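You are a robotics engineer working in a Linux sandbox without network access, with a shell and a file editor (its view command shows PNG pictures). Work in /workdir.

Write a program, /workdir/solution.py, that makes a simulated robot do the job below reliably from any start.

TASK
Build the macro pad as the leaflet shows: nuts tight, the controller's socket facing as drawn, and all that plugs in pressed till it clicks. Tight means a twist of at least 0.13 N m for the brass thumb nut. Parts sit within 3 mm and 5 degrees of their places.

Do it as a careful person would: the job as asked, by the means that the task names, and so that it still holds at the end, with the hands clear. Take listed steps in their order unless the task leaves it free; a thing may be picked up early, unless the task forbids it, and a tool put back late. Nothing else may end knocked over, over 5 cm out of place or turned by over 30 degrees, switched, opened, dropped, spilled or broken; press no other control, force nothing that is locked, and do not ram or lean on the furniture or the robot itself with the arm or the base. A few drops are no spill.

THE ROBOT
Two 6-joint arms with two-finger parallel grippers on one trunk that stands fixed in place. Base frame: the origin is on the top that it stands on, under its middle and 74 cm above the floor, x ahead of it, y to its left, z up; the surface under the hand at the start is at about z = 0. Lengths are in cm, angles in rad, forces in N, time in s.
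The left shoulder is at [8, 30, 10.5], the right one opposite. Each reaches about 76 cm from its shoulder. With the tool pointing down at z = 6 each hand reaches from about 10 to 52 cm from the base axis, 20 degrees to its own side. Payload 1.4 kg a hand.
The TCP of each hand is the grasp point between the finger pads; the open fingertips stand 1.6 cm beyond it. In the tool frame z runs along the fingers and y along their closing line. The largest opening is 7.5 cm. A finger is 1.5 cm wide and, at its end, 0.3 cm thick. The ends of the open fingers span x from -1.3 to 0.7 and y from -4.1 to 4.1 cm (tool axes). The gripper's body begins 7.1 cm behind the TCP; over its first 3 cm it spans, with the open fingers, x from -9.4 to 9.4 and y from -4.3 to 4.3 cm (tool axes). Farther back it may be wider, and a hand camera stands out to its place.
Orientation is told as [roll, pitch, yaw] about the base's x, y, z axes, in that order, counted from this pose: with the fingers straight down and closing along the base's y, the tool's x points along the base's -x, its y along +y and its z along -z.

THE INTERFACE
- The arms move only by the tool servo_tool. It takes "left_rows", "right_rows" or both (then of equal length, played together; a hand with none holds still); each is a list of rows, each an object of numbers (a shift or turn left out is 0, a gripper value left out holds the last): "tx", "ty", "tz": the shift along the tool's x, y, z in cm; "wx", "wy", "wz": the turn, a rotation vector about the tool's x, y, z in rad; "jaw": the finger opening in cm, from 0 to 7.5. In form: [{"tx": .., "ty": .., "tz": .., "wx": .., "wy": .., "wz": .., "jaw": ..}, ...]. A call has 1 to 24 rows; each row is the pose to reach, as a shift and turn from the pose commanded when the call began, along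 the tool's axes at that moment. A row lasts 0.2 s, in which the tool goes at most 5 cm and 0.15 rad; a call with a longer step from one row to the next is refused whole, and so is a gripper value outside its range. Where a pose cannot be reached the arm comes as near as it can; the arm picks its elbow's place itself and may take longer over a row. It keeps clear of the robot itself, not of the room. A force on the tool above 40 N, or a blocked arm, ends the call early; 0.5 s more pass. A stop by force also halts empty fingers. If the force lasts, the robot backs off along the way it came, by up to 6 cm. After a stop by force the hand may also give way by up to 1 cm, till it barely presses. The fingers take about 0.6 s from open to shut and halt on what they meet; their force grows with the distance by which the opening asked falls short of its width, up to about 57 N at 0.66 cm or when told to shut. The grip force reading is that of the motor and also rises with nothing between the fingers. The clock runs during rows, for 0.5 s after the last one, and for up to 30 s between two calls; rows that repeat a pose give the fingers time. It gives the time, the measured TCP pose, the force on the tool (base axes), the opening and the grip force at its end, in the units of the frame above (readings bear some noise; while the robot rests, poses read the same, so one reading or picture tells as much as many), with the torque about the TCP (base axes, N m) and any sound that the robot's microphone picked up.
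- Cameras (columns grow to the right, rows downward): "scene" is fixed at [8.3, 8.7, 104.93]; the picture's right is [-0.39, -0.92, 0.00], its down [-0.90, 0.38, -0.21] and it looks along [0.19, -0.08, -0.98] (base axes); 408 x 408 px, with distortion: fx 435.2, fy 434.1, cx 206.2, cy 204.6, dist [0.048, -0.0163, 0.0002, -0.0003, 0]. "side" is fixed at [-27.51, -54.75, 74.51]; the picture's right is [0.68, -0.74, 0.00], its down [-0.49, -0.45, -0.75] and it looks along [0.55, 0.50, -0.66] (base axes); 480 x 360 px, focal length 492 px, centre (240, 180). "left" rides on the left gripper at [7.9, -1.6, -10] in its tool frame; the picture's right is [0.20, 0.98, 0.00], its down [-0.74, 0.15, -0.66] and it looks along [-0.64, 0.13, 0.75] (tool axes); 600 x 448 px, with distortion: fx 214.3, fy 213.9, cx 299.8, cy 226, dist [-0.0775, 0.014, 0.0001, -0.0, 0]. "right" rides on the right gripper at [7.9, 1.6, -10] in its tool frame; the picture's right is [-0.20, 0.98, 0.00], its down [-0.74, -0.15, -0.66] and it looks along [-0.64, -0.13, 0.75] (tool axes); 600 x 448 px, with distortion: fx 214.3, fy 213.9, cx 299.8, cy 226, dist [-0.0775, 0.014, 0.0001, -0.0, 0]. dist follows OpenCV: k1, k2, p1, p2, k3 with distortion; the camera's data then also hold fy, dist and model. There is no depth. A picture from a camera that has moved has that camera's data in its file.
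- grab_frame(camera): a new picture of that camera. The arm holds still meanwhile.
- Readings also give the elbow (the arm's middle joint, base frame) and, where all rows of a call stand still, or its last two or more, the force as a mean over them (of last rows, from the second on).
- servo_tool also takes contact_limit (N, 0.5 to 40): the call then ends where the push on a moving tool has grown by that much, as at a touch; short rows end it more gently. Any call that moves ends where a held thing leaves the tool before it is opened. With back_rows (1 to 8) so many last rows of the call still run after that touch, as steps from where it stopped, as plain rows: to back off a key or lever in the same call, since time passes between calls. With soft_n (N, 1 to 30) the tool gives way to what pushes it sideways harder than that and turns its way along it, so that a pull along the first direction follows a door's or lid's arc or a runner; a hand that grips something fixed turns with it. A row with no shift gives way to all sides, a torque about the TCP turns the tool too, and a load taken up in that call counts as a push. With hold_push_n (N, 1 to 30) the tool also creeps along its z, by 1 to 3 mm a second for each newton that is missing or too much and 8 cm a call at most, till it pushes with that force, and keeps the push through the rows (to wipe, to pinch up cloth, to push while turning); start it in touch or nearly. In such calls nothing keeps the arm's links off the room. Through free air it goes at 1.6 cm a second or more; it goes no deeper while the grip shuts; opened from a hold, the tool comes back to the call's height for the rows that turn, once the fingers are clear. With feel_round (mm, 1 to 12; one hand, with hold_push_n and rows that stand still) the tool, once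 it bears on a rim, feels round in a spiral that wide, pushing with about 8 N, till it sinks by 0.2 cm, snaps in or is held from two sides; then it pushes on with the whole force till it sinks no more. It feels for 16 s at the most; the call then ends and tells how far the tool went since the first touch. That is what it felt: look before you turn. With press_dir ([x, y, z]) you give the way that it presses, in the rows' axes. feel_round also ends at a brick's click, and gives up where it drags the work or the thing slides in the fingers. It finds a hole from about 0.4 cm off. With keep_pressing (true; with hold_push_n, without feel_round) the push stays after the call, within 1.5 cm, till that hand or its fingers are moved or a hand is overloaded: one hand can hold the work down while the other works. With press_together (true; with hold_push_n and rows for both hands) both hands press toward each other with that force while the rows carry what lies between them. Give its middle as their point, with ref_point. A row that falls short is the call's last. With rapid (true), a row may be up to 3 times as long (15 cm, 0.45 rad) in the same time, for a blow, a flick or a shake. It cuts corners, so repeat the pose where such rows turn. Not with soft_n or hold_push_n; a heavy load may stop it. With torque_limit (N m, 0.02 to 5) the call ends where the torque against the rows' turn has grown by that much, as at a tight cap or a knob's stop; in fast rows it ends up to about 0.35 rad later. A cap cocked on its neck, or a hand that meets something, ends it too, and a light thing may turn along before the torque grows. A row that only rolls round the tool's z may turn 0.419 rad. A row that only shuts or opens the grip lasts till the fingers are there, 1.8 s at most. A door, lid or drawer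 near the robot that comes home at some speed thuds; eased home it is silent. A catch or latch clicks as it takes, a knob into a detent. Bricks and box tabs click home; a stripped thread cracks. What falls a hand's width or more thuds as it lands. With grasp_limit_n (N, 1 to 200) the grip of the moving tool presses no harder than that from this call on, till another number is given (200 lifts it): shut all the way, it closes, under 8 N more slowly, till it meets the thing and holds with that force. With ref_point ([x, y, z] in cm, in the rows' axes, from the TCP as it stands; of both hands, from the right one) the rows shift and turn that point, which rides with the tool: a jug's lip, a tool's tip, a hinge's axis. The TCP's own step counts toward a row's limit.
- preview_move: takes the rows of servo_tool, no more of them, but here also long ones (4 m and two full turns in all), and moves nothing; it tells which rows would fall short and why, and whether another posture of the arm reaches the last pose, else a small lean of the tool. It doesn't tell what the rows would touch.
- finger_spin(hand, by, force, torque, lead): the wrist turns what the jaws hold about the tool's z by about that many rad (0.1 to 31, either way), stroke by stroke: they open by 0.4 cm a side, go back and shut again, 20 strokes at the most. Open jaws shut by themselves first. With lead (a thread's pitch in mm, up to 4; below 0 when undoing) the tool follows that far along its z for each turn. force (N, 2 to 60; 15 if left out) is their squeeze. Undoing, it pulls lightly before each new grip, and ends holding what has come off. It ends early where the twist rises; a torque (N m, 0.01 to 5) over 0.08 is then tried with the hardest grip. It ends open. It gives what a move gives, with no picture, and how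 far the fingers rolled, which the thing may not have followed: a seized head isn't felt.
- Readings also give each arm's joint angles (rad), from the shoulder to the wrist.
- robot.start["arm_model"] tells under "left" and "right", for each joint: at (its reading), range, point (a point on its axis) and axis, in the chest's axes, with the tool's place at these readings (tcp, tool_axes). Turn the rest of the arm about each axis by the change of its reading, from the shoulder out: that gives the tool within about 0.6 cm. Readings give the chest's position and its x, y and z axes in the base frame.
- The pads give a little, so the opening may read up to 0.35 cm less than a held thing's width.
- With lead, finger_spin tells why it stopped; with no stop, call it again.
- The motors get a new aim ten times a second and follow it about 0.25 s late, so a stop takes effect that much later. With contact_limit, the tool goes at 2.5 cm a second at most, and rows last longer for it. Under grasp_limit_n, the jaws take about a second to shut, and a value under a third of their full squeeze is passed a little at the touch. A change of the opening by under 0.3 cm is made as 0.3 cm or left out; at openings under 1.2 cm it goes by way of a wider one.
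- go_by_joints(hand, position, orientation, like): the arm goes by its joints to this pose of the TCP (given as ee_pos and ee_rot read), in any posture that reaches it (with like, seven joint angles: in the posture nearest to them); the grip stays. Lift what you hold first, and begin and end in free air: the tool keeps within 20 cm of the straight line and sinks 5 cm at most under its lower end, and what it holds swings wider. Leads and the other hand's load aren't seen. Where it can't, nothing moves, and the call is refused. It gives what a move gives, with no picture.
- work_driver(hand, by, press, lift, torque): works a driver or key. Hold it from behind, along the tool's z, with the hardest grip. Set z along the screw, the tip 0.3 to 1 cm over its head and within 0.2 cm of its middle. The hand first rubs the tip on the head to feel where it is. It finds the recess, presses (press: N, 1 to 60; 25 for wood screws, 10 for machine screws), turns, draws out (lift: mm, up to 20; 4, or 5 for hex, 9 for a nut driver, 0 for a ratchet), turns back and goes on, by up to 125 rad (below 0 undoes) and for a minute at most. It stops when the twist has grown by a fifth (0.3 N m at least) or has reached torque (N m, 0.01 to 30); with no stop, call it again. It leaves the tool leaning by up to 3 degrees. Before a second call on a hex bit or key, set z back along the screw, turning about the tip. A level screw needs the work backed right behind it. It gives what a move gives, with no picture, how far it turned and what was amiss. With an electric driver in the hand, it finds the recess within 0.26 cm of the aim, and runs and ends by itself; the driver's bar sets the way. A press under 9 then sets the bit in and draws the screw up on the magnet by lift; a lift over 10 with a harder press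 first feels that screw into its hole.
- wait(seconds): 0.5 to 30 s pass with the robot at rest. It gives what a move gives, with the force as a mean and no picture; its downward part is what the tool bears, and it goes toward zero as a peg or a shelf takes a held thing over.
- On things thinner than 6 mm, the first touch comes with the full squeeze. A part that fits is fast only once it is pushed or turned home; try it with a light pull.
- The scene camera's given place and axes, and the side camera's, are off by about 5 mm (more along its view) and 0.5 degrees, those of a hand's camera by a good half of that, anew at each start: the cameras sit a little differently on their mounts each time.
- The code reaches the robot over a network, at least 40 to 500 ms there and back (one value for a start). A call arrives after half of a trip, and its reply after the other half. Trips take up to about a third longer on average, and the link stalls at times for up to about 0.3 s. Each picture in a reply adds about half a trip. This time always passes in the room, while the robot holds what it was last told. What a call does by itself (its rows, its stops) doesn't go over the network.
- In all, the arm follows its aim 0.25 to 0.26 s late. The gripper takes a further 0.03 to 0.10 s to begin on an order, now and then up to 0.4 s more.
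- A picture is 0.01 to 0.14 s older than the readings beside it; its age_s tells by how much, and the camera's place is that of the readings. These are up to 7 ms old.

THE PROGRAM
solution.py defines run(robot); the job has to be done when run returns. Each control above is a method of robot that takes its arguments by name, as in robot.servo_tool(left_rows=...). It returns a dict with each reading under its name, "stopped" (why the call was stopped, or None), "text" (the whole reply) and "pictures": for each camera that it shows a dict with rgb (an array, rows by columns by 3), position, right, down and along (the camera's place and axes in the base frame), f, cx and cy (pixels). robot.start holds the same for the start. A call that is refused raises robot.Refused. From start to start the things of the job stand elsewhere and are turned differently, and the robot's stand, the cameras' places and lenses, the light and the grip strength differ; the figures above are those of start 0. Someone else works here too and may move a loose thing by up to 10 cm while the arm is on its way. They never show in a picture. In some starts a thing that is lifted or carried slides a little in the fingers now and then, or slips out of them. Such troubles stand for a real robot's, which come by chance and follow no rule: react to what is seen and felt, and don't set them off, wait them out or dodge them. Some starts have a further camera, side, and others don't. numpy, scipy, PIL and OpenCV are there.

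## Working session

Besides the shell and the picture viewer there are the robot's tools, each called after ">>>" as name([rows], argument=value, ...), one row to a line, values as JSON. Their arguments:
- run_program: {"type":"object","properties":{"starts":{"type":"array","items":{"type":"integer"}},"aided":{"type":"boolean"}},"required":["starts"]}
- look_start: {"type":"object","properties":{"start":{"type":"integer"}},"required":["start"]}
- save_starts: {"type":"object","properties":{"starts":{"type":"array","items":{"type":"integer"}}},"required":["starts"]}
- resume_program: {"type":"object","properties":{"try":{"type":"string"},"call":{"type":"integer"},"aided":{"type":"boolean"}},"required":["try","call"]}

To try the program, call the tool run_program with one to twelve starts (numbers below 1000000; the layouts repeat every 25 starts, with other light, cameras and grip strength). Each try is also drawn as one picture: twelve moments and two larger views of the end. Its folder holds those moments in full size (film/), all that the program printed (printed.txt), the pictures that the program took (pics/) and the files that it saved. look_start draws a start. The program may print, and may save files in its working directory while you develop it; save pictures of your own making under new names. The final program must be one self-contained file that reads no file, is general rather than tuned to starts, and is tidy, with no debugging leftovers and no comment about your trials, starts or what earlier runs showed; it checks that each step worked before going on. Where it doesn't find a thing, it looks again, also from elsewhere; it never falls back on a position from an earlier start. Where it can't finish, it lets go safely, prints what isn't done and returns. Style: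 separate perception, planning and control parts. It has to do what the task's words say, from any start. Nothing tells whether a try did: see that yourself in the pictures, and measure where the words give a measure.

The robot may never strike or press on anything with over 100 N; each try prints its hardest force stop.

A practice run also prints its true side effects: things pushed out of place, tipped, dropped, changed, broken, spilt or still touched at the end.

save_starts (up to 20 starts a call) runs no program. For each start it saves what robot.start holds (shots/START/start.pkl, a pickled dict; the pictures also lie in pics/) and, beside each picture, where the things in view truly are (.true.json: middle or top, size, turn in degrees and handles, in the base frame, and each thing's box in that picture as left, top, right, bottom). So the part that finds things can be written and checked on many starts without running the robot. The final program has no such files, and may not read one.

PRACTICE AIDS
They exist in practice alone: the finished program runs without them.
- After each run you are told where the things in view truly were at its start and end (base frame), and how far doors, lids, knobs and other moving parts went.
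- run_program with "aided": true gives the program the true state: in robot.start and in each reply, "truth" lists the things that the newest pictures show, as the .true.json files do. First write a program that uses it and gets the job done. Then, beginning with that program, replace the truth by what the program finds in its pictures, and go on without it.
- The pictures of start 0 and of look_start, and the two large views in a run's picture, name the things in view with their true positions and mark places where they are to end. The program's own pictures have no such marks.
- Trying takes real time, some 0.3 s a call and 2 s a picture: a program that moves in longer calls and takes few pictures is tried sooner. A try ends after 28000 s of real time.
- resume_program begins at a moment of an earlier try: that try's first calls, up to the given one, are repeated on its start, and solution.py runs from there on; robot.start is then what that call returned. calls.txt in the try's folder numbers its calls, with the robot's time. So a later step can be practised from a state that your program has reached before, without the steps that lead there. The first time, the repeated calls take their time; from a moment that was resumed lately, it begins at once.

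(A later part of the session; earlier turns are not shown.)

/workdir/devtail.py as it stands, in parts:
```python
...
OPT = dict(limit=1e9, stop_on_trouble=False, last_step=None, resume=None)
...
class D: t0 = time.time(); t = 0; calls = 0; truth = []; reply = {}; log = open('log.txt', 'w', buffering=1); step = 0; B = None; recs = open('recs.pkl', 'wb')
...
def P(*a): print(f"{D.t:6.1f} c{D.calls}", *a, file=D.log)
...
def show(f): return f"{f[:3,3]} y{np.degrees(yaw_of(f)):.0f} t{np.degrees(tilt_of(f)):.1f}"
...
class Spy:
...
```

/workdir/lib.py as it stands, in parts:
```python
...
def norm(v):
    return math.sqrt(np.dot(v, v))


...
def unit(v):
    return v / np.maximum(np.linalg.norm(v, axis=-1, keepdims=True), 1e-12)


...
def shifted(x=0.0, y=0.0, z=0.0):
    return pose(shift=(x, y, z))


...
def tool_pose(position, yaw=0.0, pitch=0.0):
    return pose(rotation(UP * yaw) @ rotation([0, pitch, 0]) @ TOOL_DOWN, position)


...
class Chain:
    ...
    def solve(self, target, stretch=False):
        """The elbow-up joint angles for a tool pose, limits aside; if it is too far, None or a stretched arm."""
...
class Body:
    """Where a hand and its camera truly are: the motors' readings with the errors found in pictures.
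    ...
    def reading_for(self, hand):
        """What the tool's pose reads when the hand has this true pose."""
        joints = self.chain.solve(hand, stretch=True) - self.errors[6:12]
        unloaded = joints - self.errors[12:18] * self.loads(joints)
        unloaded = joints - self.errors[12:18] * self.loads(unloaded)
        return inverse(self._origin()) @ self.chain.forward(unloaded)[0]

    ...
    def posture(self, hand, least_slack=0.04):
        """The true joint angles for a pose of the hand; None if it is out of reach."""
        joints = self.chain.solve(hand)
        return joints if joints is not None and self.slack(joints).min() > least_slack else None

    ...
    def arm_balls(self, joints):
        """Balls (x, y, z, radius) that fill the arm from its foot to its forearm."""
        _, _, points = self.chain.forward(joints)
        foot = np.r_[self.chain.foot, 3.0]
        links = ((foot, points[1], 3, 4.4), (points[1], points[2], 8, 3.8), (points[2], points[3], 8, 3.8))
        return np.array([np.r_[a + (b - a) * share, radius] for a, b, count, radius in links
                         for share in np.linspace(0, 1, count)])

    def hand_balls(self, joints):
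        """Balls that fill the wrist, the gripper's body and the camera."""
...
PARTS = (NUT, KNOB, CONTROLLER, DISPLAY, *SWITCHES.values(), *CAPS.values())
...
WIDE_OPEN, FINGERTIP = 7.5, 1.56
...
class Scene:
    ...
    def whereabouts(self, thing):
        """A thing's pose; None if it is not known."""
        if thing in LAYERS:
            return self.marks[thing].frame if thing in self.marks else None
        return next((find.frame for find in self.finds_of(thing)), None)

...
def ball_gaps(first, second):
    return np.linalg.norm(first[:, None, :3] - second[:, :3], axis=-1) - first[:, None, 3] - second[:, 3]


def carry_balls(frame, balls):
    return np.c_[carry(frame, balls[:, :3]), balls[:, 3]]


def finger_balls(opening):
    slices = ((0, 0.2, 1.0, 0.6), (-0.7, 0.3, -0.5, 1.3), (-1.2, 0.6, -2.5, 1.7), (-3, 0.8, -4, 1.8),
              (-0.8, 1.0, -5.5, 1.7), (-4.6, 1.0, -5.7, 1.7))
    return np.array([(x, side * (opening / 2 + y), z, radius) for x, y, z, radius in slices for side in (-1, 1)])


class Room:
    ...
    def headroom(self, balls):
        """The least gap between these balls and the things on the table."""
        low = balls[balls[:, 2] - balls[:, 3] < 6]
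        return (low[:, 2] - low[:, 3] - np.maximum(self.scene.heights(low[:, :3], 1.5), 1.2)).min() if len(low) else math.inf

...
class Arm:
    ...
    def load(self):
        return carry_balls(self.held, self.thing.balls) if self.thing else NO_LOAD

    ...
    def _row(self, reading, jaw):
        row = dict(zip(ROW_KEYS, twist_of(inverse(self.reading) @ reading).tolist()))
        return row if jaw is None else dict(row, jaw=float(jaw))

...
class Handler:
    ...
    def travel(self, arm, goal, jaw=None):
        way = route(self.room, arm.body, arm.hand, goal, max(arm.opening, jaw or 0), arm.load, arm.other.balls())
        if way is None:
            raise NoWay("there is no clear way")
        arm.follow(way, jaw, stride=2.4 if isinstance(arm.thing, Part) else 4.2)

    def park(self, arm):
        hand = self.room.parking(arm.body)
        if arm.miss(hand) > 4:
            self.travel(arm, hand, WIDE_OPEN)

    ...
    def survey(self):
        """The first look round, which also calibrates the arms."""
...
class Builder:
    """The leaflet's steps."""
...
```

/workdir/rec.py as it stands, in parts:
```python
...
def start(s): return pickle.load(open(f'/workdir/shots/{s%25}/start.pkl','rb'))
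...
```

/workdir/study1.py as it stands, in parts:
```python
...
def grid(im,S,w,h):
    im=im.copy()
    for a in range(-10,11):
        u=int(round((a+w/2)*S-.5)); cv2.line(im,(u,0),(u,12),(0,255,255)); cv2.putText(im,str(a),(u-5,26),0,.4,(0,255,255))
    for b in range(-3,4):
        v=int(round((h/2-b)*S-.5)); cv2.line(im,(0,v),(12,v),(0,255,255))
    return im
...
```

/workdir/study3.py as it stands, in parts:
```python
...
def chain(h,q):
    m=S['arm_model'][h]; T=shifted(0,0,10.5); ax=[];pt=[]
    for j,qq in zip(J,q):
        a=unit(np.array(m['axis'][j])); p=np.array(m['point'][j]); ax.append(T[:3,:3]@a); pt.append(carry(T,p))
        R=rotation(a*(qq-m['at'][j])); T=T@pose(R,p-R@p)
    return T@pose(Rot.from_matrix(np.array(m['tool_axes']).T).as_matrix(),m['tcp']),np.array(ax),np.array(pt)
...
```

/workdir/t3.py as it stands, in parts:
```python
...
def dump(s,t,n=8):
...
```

```bash
cd /workdir; cat mkexp.sh; sed -n 1,200p devtail.py
```

```text
#!/bin/bash
# ./mkexp.sh < code  (code defines run(robot), with all of prog's names)
cd /workdir; ./build.sh || exit 1; d=/workdir/snap/$(date +%H%M%S); mkdir -p $d
(cat lib.py devtail.py; cat) > $d/prog.py
echo "import sys; sys.path.insert(0,'$d')
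from prog import run" > solution.py; rm -f tmp/stop; cd tmp; python3 -c "import sys; sys.path.insert(0,'..'); import solution"

# ------------------------------------------------ development wrappers (not part of the final program)
import pickle, time, traceback, os, json, gzip, copy
np.set_printoptions(suppress=True, linewidth=200, precision=2, floatmode='maxprec')
OPT = dict(limit=1e9, stop_on_trouble=False, last_step=None, resume=None)
#OPTIONS
class D: t0 = time.time(); t = 0; calls = 0; truth = []; reply = {}; log = open('log.txt', 'w', buffering=1); step = 0; B = None; recs = open('recs.pkl', 'wb')
class Enough(BaseException): pass
def P(*a): print(f"{D.t:6.1f} c{D.calls}", *a, file=D.log)
def deg(t): return t * [1, 1, 1, 57.3, 57.3, 57.3]
def show(f): return f"{f[:3,3]} y{np.degrees(yaw_of(f)):.0f} t{np.degrees(tilt_of(f)):.1f}"
TN = {'base': 'macro pad base', 'circuit board': 'green circuit board', 'spacer': 'white spacer', 'switch plate': 'macro pad switch plate', 'top frame': 'orange top frame', 'controller': 'blue controller board'}
def true_of(thing, near):
    n = TN.get(thing.name, thing.name.replace(' switch', ' key switch'))
    c = [t for t in D.truth if n in t['name']]
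    if not c: return 'true ?'
    t = min(c, key=lambda t: norm(np.array(t['centre']) - near[:3, 3]))
    mid = (thing.corners[:, 2].min() * (thing in LAYERS) + max(thing.relief(np.zeros(3), 20), 1.5 * ('switch' in thing.name and thing not in LAYERS), 1.2 * (thing is CONTROLLER))) / 2
    d = np.array(t['centre']) - carry(near, [0, 0, mid])
    return f"true-bel {d} dy{wrapped(t['yaw'] - np.degrees(yaw_of(near)), 360 / (thing.turns or 3600)):.0f} tilt{t['tilt']}"
NAMED = {t.name: t for t in LAYERS + PARTS}
NAMED.update({f'{p.name}#{i}': t for p in PARTS for i, t in enumerate(p.toppled)}); KEYS = {t: k for k, t in NAMED.items()}
class Pk(pickle.Pickler):
    def persistent_id(self, o):
        if isinstance(o, (Plate, Part)): return KEYS[o]
        if isinstance(o, Spy): return 'robot'
    def reducer_override(self, o):
        if isinstance(o, View):
            d = {k: v for k, v in vars(o).items() if k not in ('rgb', 'tones', 'clearance')}
            if 'raw' in d and all(o is not v for v in D.B.scene.views[-1:]): d['ground'] = o.ground; d.pop('raw'); d.pop('free')
            return View.__new__, (View,), d
        return NotImplemented
def checkpoint(name):
    with gzip.open(name + '.pkl.gz', 'wb', 1) as f: Pk(f).dump(D.B)
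def load_checkpoint(path, robot):
    class U(pickle.Unpickler):
        def persistent_load(self, k): return robot if k == 'robot' else NAMED[k]
        def find_class(self, m, n): return globals()[n] if n.split('.')[0] in globals() and isinstance(globals().get(n), type) else super().find_class(m, n)
    return U(gzip.open(path)).load()
class Spy:
    def __init__(s, r): s.r, s.start, s.Refused = r, r.start, r.Refused
    def __getattr__(s, name):
        def call(**k):
            if time.time() - D.t0 > OPT['limit'] or os.path.exists('/workdir/tmp/stop'): raise Enough()
            r = getattr(s.r, name)(**k); D.calls += 1; D.t = r.get('t', D.t); D.truth = r.get('truth') or D.truth
            if name == 'preview_move':
                if 'every row' not in r['text']: P('   preview', r['text'])
            elif name != 'grab_frame':
                D.reply = r; x = [l for l in r['text'].split('\n') if l and not l.startswith(('left_', 'right_', 'left joints', 'right joints', 'chest', 't:', 'stops so far'))]
                if x: P('   !', x)
            return r
        return call
def wrap(owner, name):
    def deco(f):
        old = owner[name] if isinstance(owner, dict) else getattr(owner, name)
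        new = lambda *a, **k: f(old, *a, **k)
        owner.__setitem__(name, new) if isinstance(owner, dict) else setattr(owner, name, new)
    return deco
G = globals()
def feel(arm): return f"w{arm.opening} gf{D.reply.get(arm.side+'_finger_force')} F{D.reply.get(arm.side+'_contact_force')}"
@wrap(Trouble, '__init__')
def _(old, self, *a):
    old(self, *a); P('TROUBLE', *a, [f.name for f in traceback.extract_stack() if f.name not in ('_', '<lambda>', 'run')][-5:])
    for arm in D.B.handler.arms:
        if arm.thing: P('   held', show(arm.hand @ arm.held), true_of(arm.thing, arm.hand @ arm.held), feel(arm))
        elif arm.grasp: P('   fingers', show(arm.hand), feel(arm))
    if OPT['stop_on_trouble']: raise Enough()
@wrap(Arm, 'look')
def _(old, arm):
    v = old(arm); S = D.B.scene
    pickle.dump(dict(call=D.calls, side=arm.side, reading=arm.reading, opening=arm.opening, errors=arm.body.errors.copy(), mount=arm.body.mount, balls=v.robot_balls, table=v.table,
                     thing=arm.thing and KEYS[arm.thing], held=arm.held, top=S.top and S.top.name, pad=S.pad if S.top in S.marks else None, truth=D.truth, step=D.step,
                     where=[f.name for f in traceback.extract_stack() if f.name not in ('_', '<lambda>', 'look')][-1]), D.recs); D.recs.flush()
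    return v
@wrap(Handler, 'tour')
def _(old, *a, **k):
    v = old(*a, **k); P('tour', len(v), 'views'); return v
@wrap(Scene, 'take_stock')
def _(old, S, views):
    old(S, views); P('table', S.table_end, round(S.kit_end), 'leaflet', S.leaflets[S.leaflets[:, 1] < S.kit_end, 0].min())
    P('plates', *[f"{p.name[:4]} {show(m.frame)} n{len(m.sightings)};" for p, m in S.marks.items()])
    P('finds', *[f"{f.part.name} {f.score:.2f} {f.frame[:2,3].round(0)};" for f in S.finds])
@wrap(Scene, 'search')
def _(old, S, thing, views, near):
    old(S, thing, views, near); f = S.whereabouts(thing); P('search', KEYS[S.finds_of(thing)[0].part] if S.finds_of(thing) else thing.name, len(views), 'views:', None if f is None else show(f) + ' ' + true_of(thing, f))
@wrap(Scene, 'confirm')
def _(old, S, thing, frame, view):
    f = old(S, thing, frame, view)
    P('  confirm', 'NO ' + true_of(thing, frame) if f is None else f"{deg(twist_of(inverse(frame) @ f))} {true_of(thing, f)}", [f'{KEYS[x.part][-2:]} {x.score:.2f}' for x in S.finds if x.part.whole is thing.whole]); return f
@wrap(Handler, 'take')
def _(old, H, thing, frame, m):
    g = m.grasp; P('take', KEYS[thing], show(frame), m.body.side, f"cost {m.cost:.1f} yaw {np.degrees(g.yaw):.0f} at {g.hand[:3,3]} pitch {np.degrees(math.acos(min(-g.hand[2,2],1))):.0f} fit={g.fitting} touch={g.touching}")
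    arm = old(H, thing, frame, m)
    if arm: P('  taken', feel(arm), 'held', deg(twist_of(g.hand @ arm.held)), true_of(thing, arm.hand @ arm.held))
    return arm
@wrap(Handler, 'put_down')
def _(old, H, arm, place):
    t = arm.thing; P('put', t.name, show(place)); old(H, arm, place); f = H.scene.last_seen[t.whole]; P('  put', show(f), true_of(t, f))
@wrap(Fit, '__init__')
def _(old, f, *a):
    old(f, *a); D.fit = f
@wrap(G, 'in_hand')
def _(old, view, thing, guess):
    r = old(view, thing, guess); f = D.fit; P('  in hand', 'ok' if r is not None else 'NO', f"{f.agreeing}/{f.shown}", deg(twist_of(view.hand) * 0 + np.r_[view.hand[:3, :3].T @ (f.frame - guess)[:3, 3], view.hand[:3, :3].T @ turn_vector(f.frame @ inverse(guess))]), true_of(thing, guess if r is None else r)); return r
@wrap(Scene, 'pad_in')
def _(old, S, view):
    was = S.pad; r = old(S, view); f = D.fit; P('  pad', f"{f.agreeing}/{f.shown} good={f.good}", 'NO' if r[0] is None else deg(twist_of(inverse(was) @ r[0]))[[0, 1, 2, 5]]); return r
@wrap(Scene, 'note_laid')
def _(old, S, plate, frame, pad, view):
    r = old(S, plate, frame, pad, view); f = D.fit; P('  laid', r, f"{f.agreeing}/{f.shown}", deg(twist_of(inverse(frame) @ f.frame)), true_of(plate, frame)); return r
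@wrap(Builder, 'thread')
def _(old, B, arm, target, across):
    r = old(B, arm, target, across); P('  thread', r is not None, across, deg(twist_of(inverse(B.scene.pad @ target) @ arm.hand @ arm.held)), feel(arm)); return r
@wrap(Fitter, 'touch_rim')
def _(old, F, across, yaw):
    h = F.arm.held; old(F, across, yaw); P('  rim', F.offset(), 'held moved', (F.arm.held - h)[:3, 3], feel(F.arm), true_of(F.seat.part, F.arm.hand @ F.arm.held), f"yaw {np.degrees(wrapped(hand_yaw(F.arm.hand) - yaw_of(F.pad))):.0f}")
@wrap(Fitter, 'seek')
def _(old, F, search, hops):
    D.hops = []; D.F = F; r = old(F, search, hops); D.F = None; P('  seek', r, len(D.hops), *D.hops); return r
@wrap(Arm, 'nudge')
def _(old, arm, s):
    old(arm, s)
    if getattr(D, 'F', None): D.hops.append(D.F.offset())
    elif arm.thing in LAYERS and len(s) > 20: P('  wiggle', deg(twist_of(inverse(D.B.scene.pad @ shifted(z=POST_TOP + arm.thing.thickness)) @ arm.hand @ arm.held)), feel(arm))
@wrap(Handler, 'close_on')
def _(old, H, arm, thing, frame, grasp, rise):
    r = old(H, arm, thing, frame, grasp, rise)
    if thing in PARTS: P('  closed', feel(arm), deg(twist_of(inverse(frame @ grasp.hand) @ arm.hand)))
    return r
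@wrap(Fitter, 'work_in')
def _(old, F):
    c = D.calls; old(F)
    if D.calls > c: D.hops.append(f'W{F.offset()[2]:.2f}')
@wrap(Fitter, 'press')
def _(old, F):
    old(F); r = F.clicked(); P('  home' if F.arm.thing else '  TOP', r, F.offset(), feel(F.arm), true_of(F.seat.part, F.arm.hand @ F.arm.held)); return r
@wrap(Arm, 'twirl')
def _(old, arm, place, yaw, jaw, step, **k):
    y = hand_yaw(arm.hand); r = old(arm, place, yaw, jaw, step, **k)
    if k != {'rapid': True}:
        n = sorted((t for t in D.truth if 'nut' in t['name']), key=lambda t: norm(np.array(t['centre']) - place))[:1]
        P('  twirl', r, k.get('torque_limit'), f"{wrapped(hand_yaw(arm.hand) - y):.2f}", arm.hand[:3, 3] - place, feel(arm), 'Tz', D.reply[arm.side + '_torque'][2], [(t['centre'][2], t['yaw']) for t in n])
    return r
def run(robot):
    spy = Spy(robot); first = 0
    try:
        if OPT['resume']:
            D.B = B = load_checkpoint(OPT['resume'], spy); first = int(OPT['resume'].split('step')[-1][:2]); r = spy.wait(seconds=.5)
            for arm in B.handler.arms: arm._note(r)
        else: D.B = B = Builder(spy)
        for D.step, (name, step, args) in list(enumerate(B.steps()))[first:]:
            P(f"===== {D.step} {name} (real {time.time() - D.t0:.0f} s, cpu {time.process_time():.0f})")
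            if D.step in OPT.get('skip', ()): continue
            if D.step: checkpoint(f'step{D.step:02}')
            if B.attempt(step, args): 
                P('GAVE UP'); print('gave up', name)
                if D.step < 8 or not OPT.get('go_on'): break
            if D.step == OPT['last_step']: break
        else: P('DONE'); print('done')
        B.attempt(B.withdraw, ())
    except Enough: P('ENOUGH'); checkpoint('last')
    except Exception: P('EXCEPTION', traceback.format_exc()); print('exception'); checkpoint('last')
    P(f"end real {time.time() - D.t0:.0f} s")
def restore(robot, run, step):
    spy = Spy(robot); D.B = B = load_checkpoint(f'/workdir/runs/{run}/step{step:02}.pkl.gz' if step != 'last' else f'/workdir/runs/{run}/last.pkl.gz', spy); r = spy.wait(seconds=.5)
    for arm in B.handler.arms: arm._note(r)
    return B
```

```bash
cd /workdir; cat src/40_scene.py
```

```text
# ================================================================ perception: the whole table

ON_PAD = np.array([0.2, 0.2, 0.05, 0.003, 0.003, 0.01])      # how far the pad may be from where it was last seen


def table_end(views):
    """The y at which the table ends on the right, as far as the right hand has seen it."""
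    grid = Grid(1.0, (0, 48), (-110, -28))
    rgb, worth = mosaic([view for view in views if view.body.side == "right"], grid, 0.0)
    seen = worth > 0.8
    share = (table_like(tones(rgb)) & seen).sum(0) / np.maximum(seen.sum(0), 8)
    bare = np.convolve(share, np.ones(3) / 3, "same") < 0.15
    return float(grid.y[0, np.nonzero(bare[:-1])[0].max(initial=0)] + 2)


def lies_at(frame, place):
    """Whether a plate seen at this pose lies flat at that place."""
    gap = twist_of(inverse(place) @ frame)
    return norm(gap[:2]) < 0.4 and gap[2] < 0.3 and norm(gap[3:]) < 0.04


class Scene:
    """All that the views have told about the table."""

    def __init__(self, bodies):
        self.atlas = Atlas(bodies)
        self.views = []              # those that tell where the table is bare
        self.marks = {}              # plate: Landmark, for the plates that lie open to view
        self.finds = []              # what looks like loose small parts
        self.last_seen = {}          # thing: pose, for things that are lost
        self.unsteady = set()        # parts that may have toppled
        self.refuted = collections.defaultdict(list)      # plate: poses at which a close look did not show it
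        self.top = None              # the pad's highest layer so far
        self.pad_in_top = None       # the pad's frame, whose origin is the middle of its foot, in that layer's
        self.table_end = -40.0       # y of the table's right edge; other furniture stands beyond it
        self.kit_end = 40.0          # y beyond which things belong to another job
        self.leaflets = np.array([(47.0, y) for y in range(-100, 60, 2)])      # points along the leaflets' feet

    @property
    def pad(self):
        return levelled(self.marks[self.top].frame @ self.pad_in_top, 0)

    def in_kit(self, x, y, slack=0.0):
        return (x > -3) & (x < 62) & (y > self.table_end) & (y < self.kit_end + slack)

    def calibrate(self, views):
        """Finds the arms' errors and the plates in the views of a first survey."""
        self.views, self.atlas.views = list(views), list(views)
        for body in self.atlas.bodies:
            body.mount = shifted(*camera_shift([view for view in views if view.body is body])) @ body.mount
        for view in views:
            view.update()
            view.mask_robot()
        self.atlas.settle_ties(tie_points(views))
        self.table_end = table_end(views)
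        for _ in range(2):
            for plate in (TOP_FRAME, SWITCH_PLATE, BOARD, SPACER, CORK, BASE):
                if plate not in self.marks or not self.marks[plate].sightings:
                    self.marks.pop(plate, None)
                    self.find_plate(plate, views)
                if plate is TOP_FRAME and plate in self.marks:
                    self.kit_end = self.marks[plate].frame[1, 3] + 14
            for plate, mark in self.marks.items():
                sightings = [Sighting(view, plate, mark.frame, 0.3) for view in best_views(views, mark.frame, 12)]
                mark.sightings = [sighting for sighting in sightings if sighting.good]
            self.atlas.settle(4)
        self.take_stock(views)

    def take_stock(self, views):
        """Finds the small parts and the leaflets in the views of a whole survey."""
        self.views, self.finds = list(views), []
        grid = Grid(1.0, (43, 64), (self.table_end + 2, 50))
        points = grid.points(0.3)
        blocked = (~self.vacant(points) & (self.heights(points, 1.0) == 0)).astype(np.uint8)
        blocked = cv2.morphologyEx(blocked, cv2.MORPH_CLOSE, np.ones((3, 3)))
        blocked = cv2.morphologyEx(blocked, cv2.MORPH_OPEN, np.ones((9, 15)))
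        blocked[-1] = 1
        self.leaflets = np.c_[grid.x[blocked.argmax(0), 0] - 1.0, grid.y[0]]
        self.find_parts(PARTS, views)

    def find_plate(self, plate, views, slack=0.0):
        known = [(other, mark.frame) for other, mark in self.marks.items()]
        frame = find_plate(views, plate, lambda x, y: self.in_kit(x, y, slack) & (x < 54), known, self.refuted[plate],
                           plate in self.last_seen)
        if frame is not None:
            self.note(plate, turned_like(plate, frame, self.last_seen[plate]) if plate in self.last_seen else frame)

    def find_parts(self, parts, views, near=None):
        def allowed(x, y):
            printed = x > np.interp(y, *self.leaflets.T[::-1]) + 4      # on a leaflet
            return ~printed & (self.in_kit(x, y) if near is None else self.in_kit(x, y, 10) & (np.hypot(x - near[0, 3], y - near[1, 3]) < 14))

        for view in views:
            self.mask_pad(view)
        shades = sorted({part.shades[0] for part in parts} | ({"black"} if DISPLAY in parts else set()))
        fresh = find_parts(views, shades, allowed, [part for part in parts if part.toppled and part in self.unsteady])
        self.finds = fresh + [old for old in self.finds if all(distance(old.frame, new.frame) > 1.4 for new in fresh)]

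    def search(self, thing, views, near):
        """Looks for a lost thing in these views, near a place or everywhere."""
        if thing in LAYERS:
            self.find_plate(thing, views, 10.0)
        else:
            self.find_parts((thing,), views, near)

    def note(self, plate, frame):
        """Takes a plate as a landmark from now on."""
        heights = (plate.thickness,) if plate is BASE else (plate.thickness, STICK_TOP + plate.thickness)
        self.marks[plate] = Landmark(frame, (LAYER_TOP[plate],) if plate is self.top else heights)
        self.atlas.landmarks.append(self.marks[plate])

    def note_top(self, plate, frame, pad):
        """Takes a plate as the pad's highest layer."""
        self.marks.pop(self.top, None)
        self.top, self.pad_in_top = plate, inverse(levelled(frame, LAYER_TOP[plate])) @ pad
        self.note(plate, frame)

    def note_laid(self, plate, frame, pad, view):
        """Takes a plate as the pad's highest layer if the view shows it at this pose; False if it does not."""
        sighting = Sighting(view, plate, frame, 0.3)
        if not sighting.good or not lies_at(sighting.frame, frame):
            return False
        seen = levelled(sighting.frame, frame[2, 3])
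        self.note_top(plate, seen, blend(pad, seen @ inverse(frame) @ pad, 0.5))
        return True

    def expect(self, thing, frame):
        """Notes that a thing has been put at this pose; one that may topple has to be looked at again."""
        self.last_seen[thing.whole] = frame
        if thing in LAYERS:
            self.note(thing, frame)
        elif not thing.whole.toppled:
            self.finds.append(Find(thing, 1.0, frame))

    def lose(self, thing, frame):
        """Forgets that a thing is at this pose."""
        self.last_seen[thing.whole] = frame
        self.marks.pop(thing, None)
        self.finds = [find for find in self.finds if find.part.whole is not thing.whole or distance(find.frame, frame) > 1.4]

    def finds_of(self, part):
        """What looks like a part, upright or toppled, the likeliest first."""
        return sorted((find for find in self.finds if find.part.whole is part), key=lambda find: -find.score)

    def whereabouts(self, thing):
        """A thing's pose; None if it is not known."""
        if thing in LAYERS:
            return self.marks[thing].frame if thing in self.marks else None
        return next((find.frame for find in self.finds_of(thing)), None)

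    def hindrance(self, thing):
        """What has to be moved before a thing can be taken: a plate that lies on it, or its own toppled form; or None."""
        if thing in LAYERS:
            return self.lying_on(thing)
        form = self.finds_of(thing)[0].part
        return None if form is thing else form

    def confirm(self, thing, frame, view):
        """A thing's pose as a close view shows it; None if it is not where it was thought to be."""
        if thing in LAYERS:
            sighting = Sighting(view, thing, frame, 0.3)
            if sighting.good and (thing.turns > 1 or facing([view], thing, sighting.frame) > -0.15):
                return sighting.frame
            self.refuted[thing].append(frame)
            self.lose(thing, frame)
            return None
        self.lose(thing, frame)
        self.unsteady |= {thing} & {DISPLAY}
        self.find_parts((thing.whole,), [view], frame)
        near = [turned_like(thing, find.frame, frame) for find in self.finds if find.part is thing]
        return next((seen for seen in near if norm(twist_of(inverse(frame) @ seen) * [1, 1, 1, 4, 4, 4]) < 1.0), None)

    def add(self, view):
        """Takes in a new view."""
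        self.views.append(view)
        self.atlas.views.append(view)
        for plate, mark in self.marks.items():
            if best_views([view], mark.frame, 1):
                sighting = Sighting(view, plate, mark.frame, 0.2)
                if sighting.good:
                    mark.sightings.append(sighting)
        self.atlas.settle(1)
        for old in self.atlas.views[-20:-1]:
            old.forget()
        for old in self.atlas.views[:-20]:
            old.retire()

    def pad_in(self, view):
        """The pad's frame as a view shows it, and whether it shows that well; None if the pad is not where it was."""
        frame = self.marks[self.top].frame
        fit = Fit([view], self.top, frame, ON_PAD, (6, 4, 3, 2, 2))
        if fit.refuted:
            self.lose(self.top, frame)
            return None, False
        if fit.good and norm(twist_of(inverse(frame) @ fit.frame) * [1, 1, 0, 0, 0, 8]) > 0.3:
            self.note(self.top, fit.frame)
        return levelled(fit.frame, fit.frame[2, 3]) @ self.pad_in_top, fit.good

    def mask_pad(self, view):
        if self.top in self.marks:
            view.mask_solid(carry(self.pad, np.vstack([slab(HALF_LENGTH + 0.2, HALF_WIDTH + 0.2, 0, LAYER_TOP[self.top]),
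                                                       slab(POST_U + 1, 1.5, PAD_TOP)])))

    def things(self):
        """Each thing whose pose is known, with that pose."""
        return ([(plate, mark.frame) for plate, mark in self.marks.items()]
                + [(find.part, find.frame) for part in PARTS for find in self.finds_of(part)[:2 if part is NUT else 1]])

    def heights(self, points, margin, but=()):
        """How high the known things, but for these, reach within a margin of these points."""
        tops = np.zeros(points.shape[:-1])
        for thing, frame in self.things():
            if thing not in but:
                inside, above = over(thing, frame, points, margin)
                if inside.any():
                    tops = np.maximum(tops, inside * (self._pad_heights(points, margin) if thing is self.top else
                                                      points[..., 2] - above + thing.relief(carry(inverse(frame), points), margin)))
        return tops

    def _pad_heights(self, points, margin):
        local = carry(inverse(self.pad), points)
        tops = [LAYER_TOP[plate] + plate.relief(local, margin) for plate in LAYERS[:LAYERS.index(self.top) + 1]]
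        return np.max(tops + [PAD_TOP * (np.abs(local[..., 1]) < 1.8 + margin) * (self.top is TOP_FRAME)], 0)

    def lying_on(self, plate):
        """The loose plate that lies on this one, if there is any."""
        points = carry(self.marks[plate].frame, [(u, v, 0) for u in np.linspace(-9.8, 9.8, 21) for v in (-2.6, 0, 2.6)])
        for other, mark in self.marks.items():
            inside, above = over(other, mark.frame, points, 0.0)
            if other not in (plate, self.top) and inside.any() and np.median(above[inside]) < 0:
                return other
        return None

    def vacant(self, points):
        """Whether some view sees bare table through each of these points."""
        return np.any([view.ground_at(points) == BARE for view in self.views], 0)

    def occupied(self, points, thing, frame):
        """Whether some view sees something through each of these points that is not this thing."""
        seen = np.zeros(points.shape[:-1], bool)
        levels = np.linspace(0, frame[2, 3] + thing.relief(np.zeros(3), 20.0), 4)
        for view in self.views:
            eye = view.camera[:3, 3]
            own = [over(thing, frame, eye + (points - eye) * (level - eye[2]) / (points[..., 2:] - eye[2]), 0.3)[0] for level in levels]
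            seen |= (view.ground_at(points) == TAKEN) & ~np.any(own, 0)
        return seen
```

```bash
cd /workdir; cat > tmp/exp5.py <<'EOF'
def run(robot):
  spy = Spy(robot); start = int(os.getcwd().split('start')[-1].split('/')[0]); OPT['limit'] = 600
  try:
    D.B = B = Builder(spy); H = B.handler; H.survey(); S = B.scene
    near = [p for p in PARTS if S.whereabouts(p) is not None and min(norm(S.whereabouts(p)[:2, 3] - a.body.chain.foot) for a in H.arms) < 9.5]
    out = []
    for part in near[:2]:
        f = S.whereabouts(part); arm = min(H.arms, key=lambda a: norm(f[:2, 3] - a.body.chain.foot)); body = arm.body
        away = f[:2, 3] - body.chain.foot; P('PART', part.name, show(f), 'foot', body.chain.foot, 'dist', norm(away), 'bearing', np.degrees(math.atan2(away[1], away[0])))
        H.park(arm.other); br = math.atan2(away[1], away[0])
        H.travel(arm, tool_pose([*(body.chain.foot + 18 * unit(away)), 9], br), 3.0)
        for rel in np.radians(np.arange(-180, 180, 20)):
            line = []
            for pitch in (0, .2, .4, .55, .7, .85):
                best = None
                for s in (1, -1):
                    h = tool_pose(f[:3, 3] + [0, 0, 0.3 + .55 * pitch], br + rel, s * pitch) @ shifted(z=-FINGERTIP)
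                    r = norm((h @ shifted(z=-10))[:2, 3] - body.chain.foot)
                    if best is None or r > best[0]: best = r, h, s
                _, h, s = best; j = body.posture(h, 0.015)
                if j is None: line.append('    --    '); continue
                mv = np.vstack([body.hand_balls(j)[:-2], carry_balls(h, finger_balls(3.0))]); gap = ball_gaps(mv, body.arm_balls(j)[:10]).min()
                if gap < -3.0: line.append(f'{gap:5.1f} ... '); continue
                hs = [shifted(*6 * unit(away), 4) @ h, h @ shifted(z=-2.6), h @ shifted(z=-1.3), h]
                t = robot.preview_move(**{arm.side + '_rows': [arm._row(body.reading_for(x), 3.0) for x in hs]})['text']
                rows = t.split('fall short: row ')[1].split(' (')[0].replace(', ', '') if 'fall short' in t else 'ok'
                line.append(f"{gap:5.1f} {rows[-3:]:3}{'B' if 'body' in t else ' '}"); out.append((part.name, rel, s * pitch, gap, t, h, j, H.room.headroom(body.hand_balls(j))))
            P(f'{np.degrees(rel):5.0f} {s:2}', *line)
    pickle.dump((out, [a.body for a in H.arms][0].errors), open('prev.pkl', 'wb'))
  except BaseException: P('EXCEPTION', traceback.format_exc()[-600:])
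  finally: P('end real', time.time() - D.t0)
EOF
./mkexp.sh < tmp/exp5.py
```

```text
(no output)
```

>>> run_program(starts=[4,9])

```text
start 4: the program ran to its end; ended at 87 s after 83 calls; force stops 0; side effects: none; picture: runs/041_start4/film.png
truly, at the start (base frame, cm): macro pad base middle [24.2, -38.0, 1.6], turned -90.0 degrees; cork sheet middle [38.3, -38.7, 1.3], turned -87.0 degrees; green circuit board middle [26.6, -66.8, 2.3], turned -19.0 degrees; white spacer middle [39.6, -61.5, 1.3], turned -90.0 degrees; macro pad switch plate middle [23.9, -14.7, 1.4], turned -87.0 degrees; orange top frame middle [37.2, -15.1, 1.4], turned -80.0 degrees; brass thumb nut middle [31.6, -41.9, 0.7], turned -157.0 degrees; brass thumb nut middle [44.9, -15.4, 0.7], turned -163.0 degrees; blue controller board middle [33.2, -54.4, 0.6], turned -173.0 degrees; small display middle [45.6, -55.7, 0.5], turned 35.0 degrees; red key switch middle [17.0, -40.1, 0.8], turned -153.0 degrees; yellow key switch middle [12.0, -56.3, 0.8], turned 144.0 degrees; green key switch middle [13.6, -48.8, 0.8], turned -49.0 degrees; blue key switch middle [31.0, -30.1, 0.8], turned 64.0 degrees; red keycap middle [10.5, -20.4, 0.6], turned 30.0 degrees; green keycap middle [15.9, -5.5, 0.6], turned -137.0 degrees
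truly, at the end (base frame, cm): macro pad base middle [24.2, -38.0, 1.6], turned -90.0 degrees; cork sheet middle [38.3, -38.7, 1.3], turned -87.0 degrees; green circuit board middle [26.6, -66.8, 2.3], turned -19.0 degrees; white spacer middle [39.6, -61.5, 1.3], turned -90.0 degrees; macro pad switch plate middle [23.9, -14.7, 1.4], turned -87.0 degrees; orange top frame middle [37.2, -15.1, 1.4], turned -80.0 degrees; brass thumb nut middle [31.6, -41.9, 0.7], turned -157.0 degrees; brass thumb nut middle [44.9, -15.4, 0.7], turned -163.0 degrees; blue controller board middle [33.2, -54.4, 0.6], turned -173.0 degrees; small display middle [45.6, -55.7, 0.5], turned 35.0 degrees; red key switch middle [17.0, -40.1, 0.8], turned -153.0 degrees; yellow key switch middle [12.0, -56.3, 0.8], turned 144.0 degrees; green key switch middle [13.6, -48.8, 0.8], turned -49.0 degrees; blue key switch middle [31.0, -30.1, 0.8], turned 64.0 degrees; red keycap middle [10.5, -20.4, 0.6], turned 30.0 degrees; green keycap middle [15.9, -5.5, 0.6], turned -137.0 degrees

start 9: the program ran to its end; ended at 101 s after 81 calls; force stops 0; side effects: none; picture: runs/041_start9/film.png
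truly, at the start (base frame, cm): macro pad base middle [24.2, -18.0, 1.6], turned -90.0 degrees; cork sheet middle [39.8, -17.6, 1.3], turned -91.0 degrees; green circuit board middle [37.4, -19.9, 2.5], turned 109.0 degrees; white spacer middle [39.6, -41.5, 1.3], turned -90.0 degrees; macro pad switch plate middle [24.2, 5.5, 1.4], turned -90.0 degrees; orange top frame middle [38.2, 5.0, 1.4], turned -86.0 degrees; brass thumb nut middle [21.2, -43.6, 0.7], turned 13.0 degrees; brass thumb nut middle [30.1, 3.8, 0.7], turned -62.0 degrees; blue controller board middle [31.8, -28.3, 0.6], turned -65.0 degrees; small display middle [38.4, 5.9, 0.5], turned -51.0 degrees; red key switch middle [12.0, -25.6, 0.8], turned 17.0 degrees; yellow key switch middle [44.8, -39.3, 0.8], turned -175.0 degrees; green key switch middle [30.1, -5.8, 0.8], turned -156.0 degrees; blue key switch middle [13.7, -36.4, 0.8], turned 95.0 degrees; red keycap middle [13.8, -8.4, 0.6], turned -76.0 degrees; yellow keycap middle [13.0, 3.0, 0.6], turned 78.0 degrees
truly, at the end (base frame, cm): macro pad base middle [24.2, -18.0, 1.6], turned -90.0 degrees; cork sheet middle [39.8, -17.6, 1.3], turned -91.0 degrees; green circuit board middle [37.4, -19.9, 2.5], turned 109.0 degrees; white spacer middle [39.6, -41.5, 1.3], turned -90.0 degrees; macro pad switch plate middle [24.2, 5.5, 1.4], turned -90.0 degrees; orange top frame middle [38.2, 5.0, 1.4], turned -86.0 degrees; brass thumb nut middle [21.2, -43.6, 0.7], turned 13.0 degrees; brass thumb nut middle [30.1, 3.8, 0.7], turned -62.0 degrees; blue controller board middle [31.8, -28.3, 0.6], turned -65.0 degrees; small display middle [38.4, 5.9, 0.5], turned -51.0 degrees; red key switch middle [12.0, -25.6, 0.8], turned 17.0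 degrees; yellow key switch middle [44.8, -39.3, 0.8], turned -175.0 degrees; green key switch middle [30.1, -5.8, 0.8], turned -156.0 degrees; blue key switch middle [13.7, -36.4, 0.8], turned 95.0 degrees; red keycap middle [13.8, -8.4, 0.6], turned -76.0 degrees; yellow keycap middle [13.0, 3.0, 0.6], turned 78.0 degrees
```

```bash
cd /workdir; for s in 4 9; do tail -n +5 runs/041_start$s/log.txt | cut -c11-200; done
```

```text
 PART knob [ 11.69 -35.27   0.  ] y-18 t0.0 foot [  5.99 -30.  ] dist 7.762304250592354 bearing -42.778798998655006
  -180 -1     --         --         --         --         --         --    
  -160 -1     --         --         --         --         --         --    
  -140 -1  -5.4 ...      --         --         --         --         --    
  -120 -1  -4.6 ...   -4.2 ...      --         --         --         --    
  -100 -1  -3.5 ...   -3.4 ...      --         --         --         --    
   -80  1  -3.1 ...   -1.9 234B  -0.4 234B   0.7 234B   1.1 234B   1.2 234B
   -60  1  -2.1 234B  -0.4 234B   1.4 234B   1.8 234B   1.8 234B   1.9 234B
   -40  1  -0.9 234B   0.8 234B   0.9 234B   1.3 234B   1.5 234B   2.0 234B
   -20  1  -1.1 234B  -1.4 234B  -0.6 234B   0.3 234B   0.8 234B   1.6 134 
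     0  1  -3.8 ...   -3.6 ...   -1.9 234B  -0.7 34 B   0.1 ok     1.1 1   
    20  1  -4.4 ...   -4.7 ...   -2.7 234B  -1.3 234B  -0.5 4  B   0.5 1   
    40  1  -1.9 234B  -2.9 234B  -2.5 234B  -1.4 234B  -0.9 4  B  -0.1 ok  
    60  1  -2.1 234B  -0.7 234B  -1.4 234B  -1.2 234B  -1.0 34 B  -0.6 4  B
    80  1  -3.1 ...   -1.9 234B  -0.4 234B  -0.6 234B  -0.8 234B  -1.0 234B
   100 -1  -3.5 ...   -3.4 ...      --         --         --         --    
   120 -1  -4.6 ...   -4.2 ...      --         --         --         --    
   140 -1  -5.4 ...      --         --         --         --         --    
   160 -1     --         --         --         --         --         --    
 end real 95.89006495475769
 PART red switch [ 11.71 -25.55   0.  ] y17 t0.0 foot [  6.   -30.01] dist 7.245661691561269 bearing 38.00766592256373
  -180 -1     --         --         --         --         --         --    
  -160 -1     --         --         --         --         --         --    
  -140 -1  -5.7 ...      --         --         --         --         --    
  -120 -1  -5.0 ...   -4.6 ...      --         --         --         --    
  -100 -1  -3.9 ...   -3.8 ...      --         --         --         --    
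   -80  1  -3.6 ...   -2.3 234B  -0.7 234B   0.2 234B   0.6 4  B   0.7 4  B
   -60  1  -2.6 234B  -0.8 234B   1.0 234B   1.3 ok     1.4 ok     1.4 ok  
   -40  1  -1.4 234B   0.6 234B   0.6 ok     1.0 ok     1.5 ok     1.9 ok  
   -20  1  -1.1 234B  -1.4 34 B  -0.9 34 B   0.0 4  B   0.8 ok     1.4 ok  
     0  1  -3.4 ...   -3.5 ...   -2.2 234B  -0.9 234B   0.1 4  B   0.9 ok  
    20  1  -4.2 ...   -4.9 ...   -3.2 ...   -1.7 234B  -0.5 234B   0.3 4  B
    40  1  -2.1 234B  -3.3 ...   -3.0 ...   -2.1 234B  -0.9 234B  -0.3 234B
    60  1  -2.6 234B  -1.2 234B  -2.0 234B  -1.9 234B  -1.3 234B  -0.7 234B
    80  1  -3.6 ...   -2.3 234B  -0.7 234B  -1.3 234B  -1.5 234B  -1.2 234B
   100 -1  -3.9 ...   -3.8 ...      --         --         --         --    
   120 -1  -5.0 ...   -4.6 ...      --         --         --         --    
   140 -1  -5.7 ...      --         --         --         --         --    
   160 -1     --         --         --         --         --         --    
 end real 106.81178116798401
```

```bash
cd /workdir; ls runs/041_start4/film | head -20; python3 - <<'EOF'
import cv2,glob
f=sorted(glob.glob('runs/041_start4/film/*'))
im=cv2.imread(f[-1]); print(f[-1], im.shape)
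a=cv2.imread('start0/pics/000_side.png'); b=cv2.imread('start0/pics/000_scene.png')
a=cv2.resize(a,None,fx=2,fy=2,interpolation=cv2.INTER_CUBIC); b=cv2.resize(b,(720,720),interpolation=cv2.INTER_CUBIC)
import numpy as np
cv2.imwrite('v/a.png',np.hstack([a,b]))
EOF
```

```text
00_0s.png
01_8s.png
02_16s.png
03_23s.png
04_29s.png
05_36s.png
06_43s.png
07_53s.png
08_58s.png
09_68s.png
10_83s.png
11_87s.png
runs/041_start4/film/11_87s.png (400, 640, 3)
```

View /workdir/v/a.png

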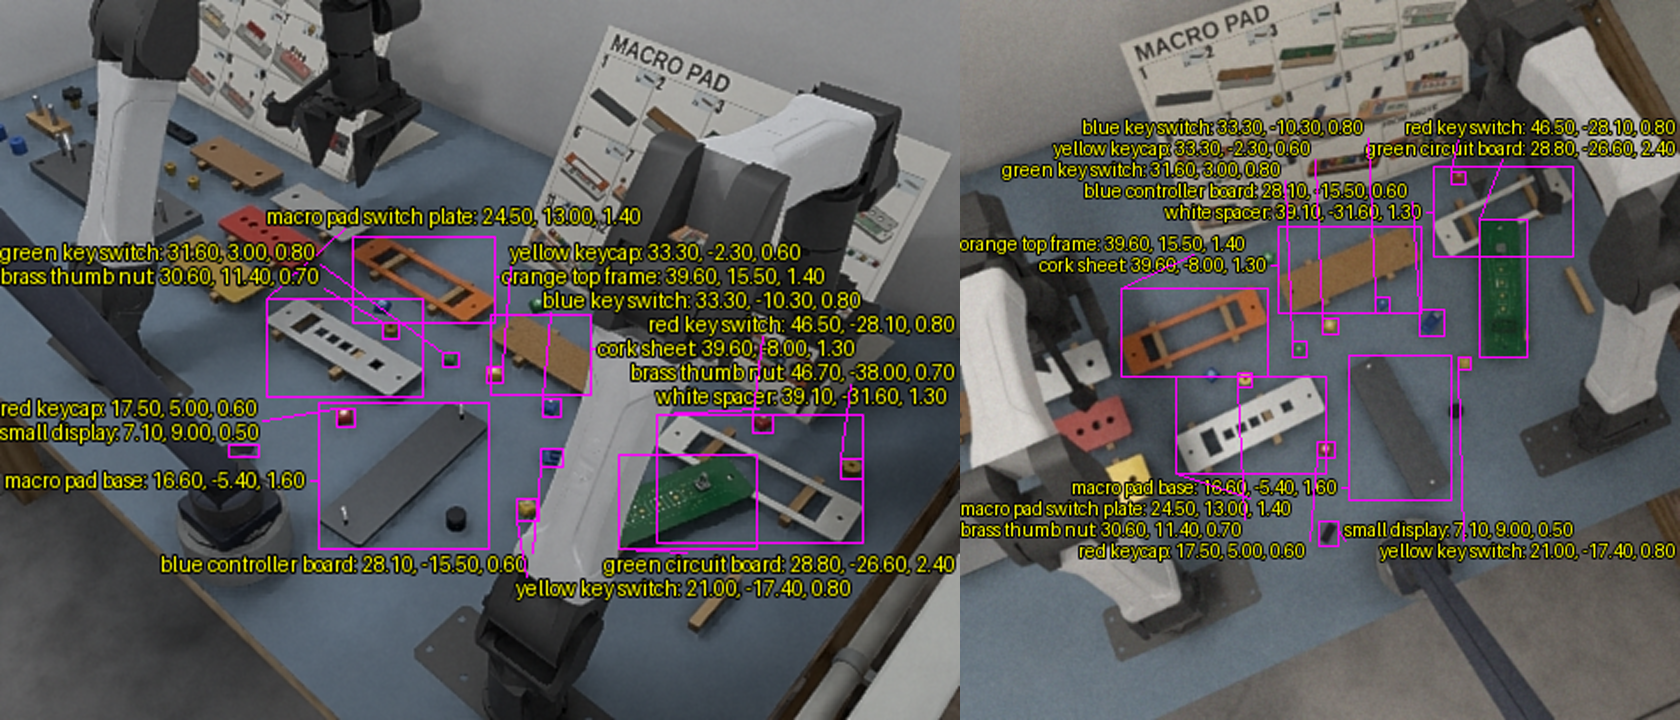

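```bash
cd /workdir; cat > t5.py <<'EOF'
import pickle, sys, numpy as np
from lib import *
np.set_printoptions(suppress=True, precision=2, linewidth=200)
rows=[]
for s in (4,9):
    out, err = pickle.load(open(f'runs/041_start{s}/prev.pkl','rb'))
    st = pickle.load(open(f'shots/{s}/start.pkl','rb')); b = Body('right', st); b.errors = err
    for name, rel, pitch, gap, t, h, j, head in out:
        bad = t.split('fall short: row ')[1].split(' (')[0] if 'fall short' in t else ''
        if '1' in bad: continue
        for k, hh in (('4', h), ('2', h @ shifted(z=-2.6))):
            r = b.reading_for(hh); res=[]
            for pose_ in (hh, r):
                jj = b.chain.solve(pose_, stretch=True)
                mv = np.vstack([b.hand_balls(jj)[:-2], carry_balls(pose_, finger_balls(3.0))])
                col = ball_gaps(mv, b.arm_balls(jj)[:10]).min()
                d = np.abs(mv[:, :2] - b.chain.foot); z = mv[:,2]
                dx = np.maximum(d[:,0]-3.6, 0); n = unit(np.array([6.0, 6.4]))
                dt = np.maximum(np.maximum((d[:,1]-10)*n[0] + (z-0.3)*n[1], z-6.5), 0)
                res += [col, (np.hypot(dx, dt) - mv[:,3]).min()]
            rows.append([s, int(k), np.degrees(rel), pitch, k in bad] + res)
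R=np.array(rows,float)
import matplotlib; matplotlib.use('Agg'); import matplotlib.pyplot as plt
f,a=plt.subplots(1,2,figsize=(13,6))
for ax,(i,j) in zip(a,((5,6),(7,8))):
    for s,m in ((4,'o'),(9,'x')):
        q=R[R[:,0]==s]; ax.scatter(q[:,i],q[:,j],c=['r' if x else 'g' for x in q[:,4]],marker=m)
    ax.grid()
plt.savefig('v/a.png',dpi=70)
EOF
python3 t5.py
```

```text
Traceback (most recent call last):
  File "/workdir/t5.py", line 23, in <module>
    import matplotlib; matplotlib.use('Agg'); import matplotlib.pyplot as plt
    ^^^^^^^^^^^^^^^^^
ModuleNotFoundError: No module named 'matplotlib'
```

```bash
cd /workdir; python3 - <<'EOF'
s=open('t5.py').read().split('import matplotlib')[0]
s+='''
im=np.full((600,1200,3),255,np.uint8)
for o,(i,j) in enumerate(((5,6),(7,8))):
    for g in range(-4,7):
        cv2.line(im,(600*o+240+55*g,0),(600*o+240+55*g,600),(0,0,0) if g==0 else (210,210,210)); cv2.line(im,(600*o,350-55*g),(600*o+590,350-55*g),(0,0,0) if g==0 else (210,210,210))
    for q in R: cv2.drawMarker(im,(int(600*o+240+55*q[i]),int(350-55*q[j])),(0,0,255) if q[4] else (0,160,0),cv2.MARKER_SQUARE if q[0]==4 else cv2.MARKER_TILTED_CROSS,7)
cv2.imwrite('v/a.png',im)
'''
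open('t5.py','w').write(s)
EOF
python3 t5.py
```

```text
(no output)
```

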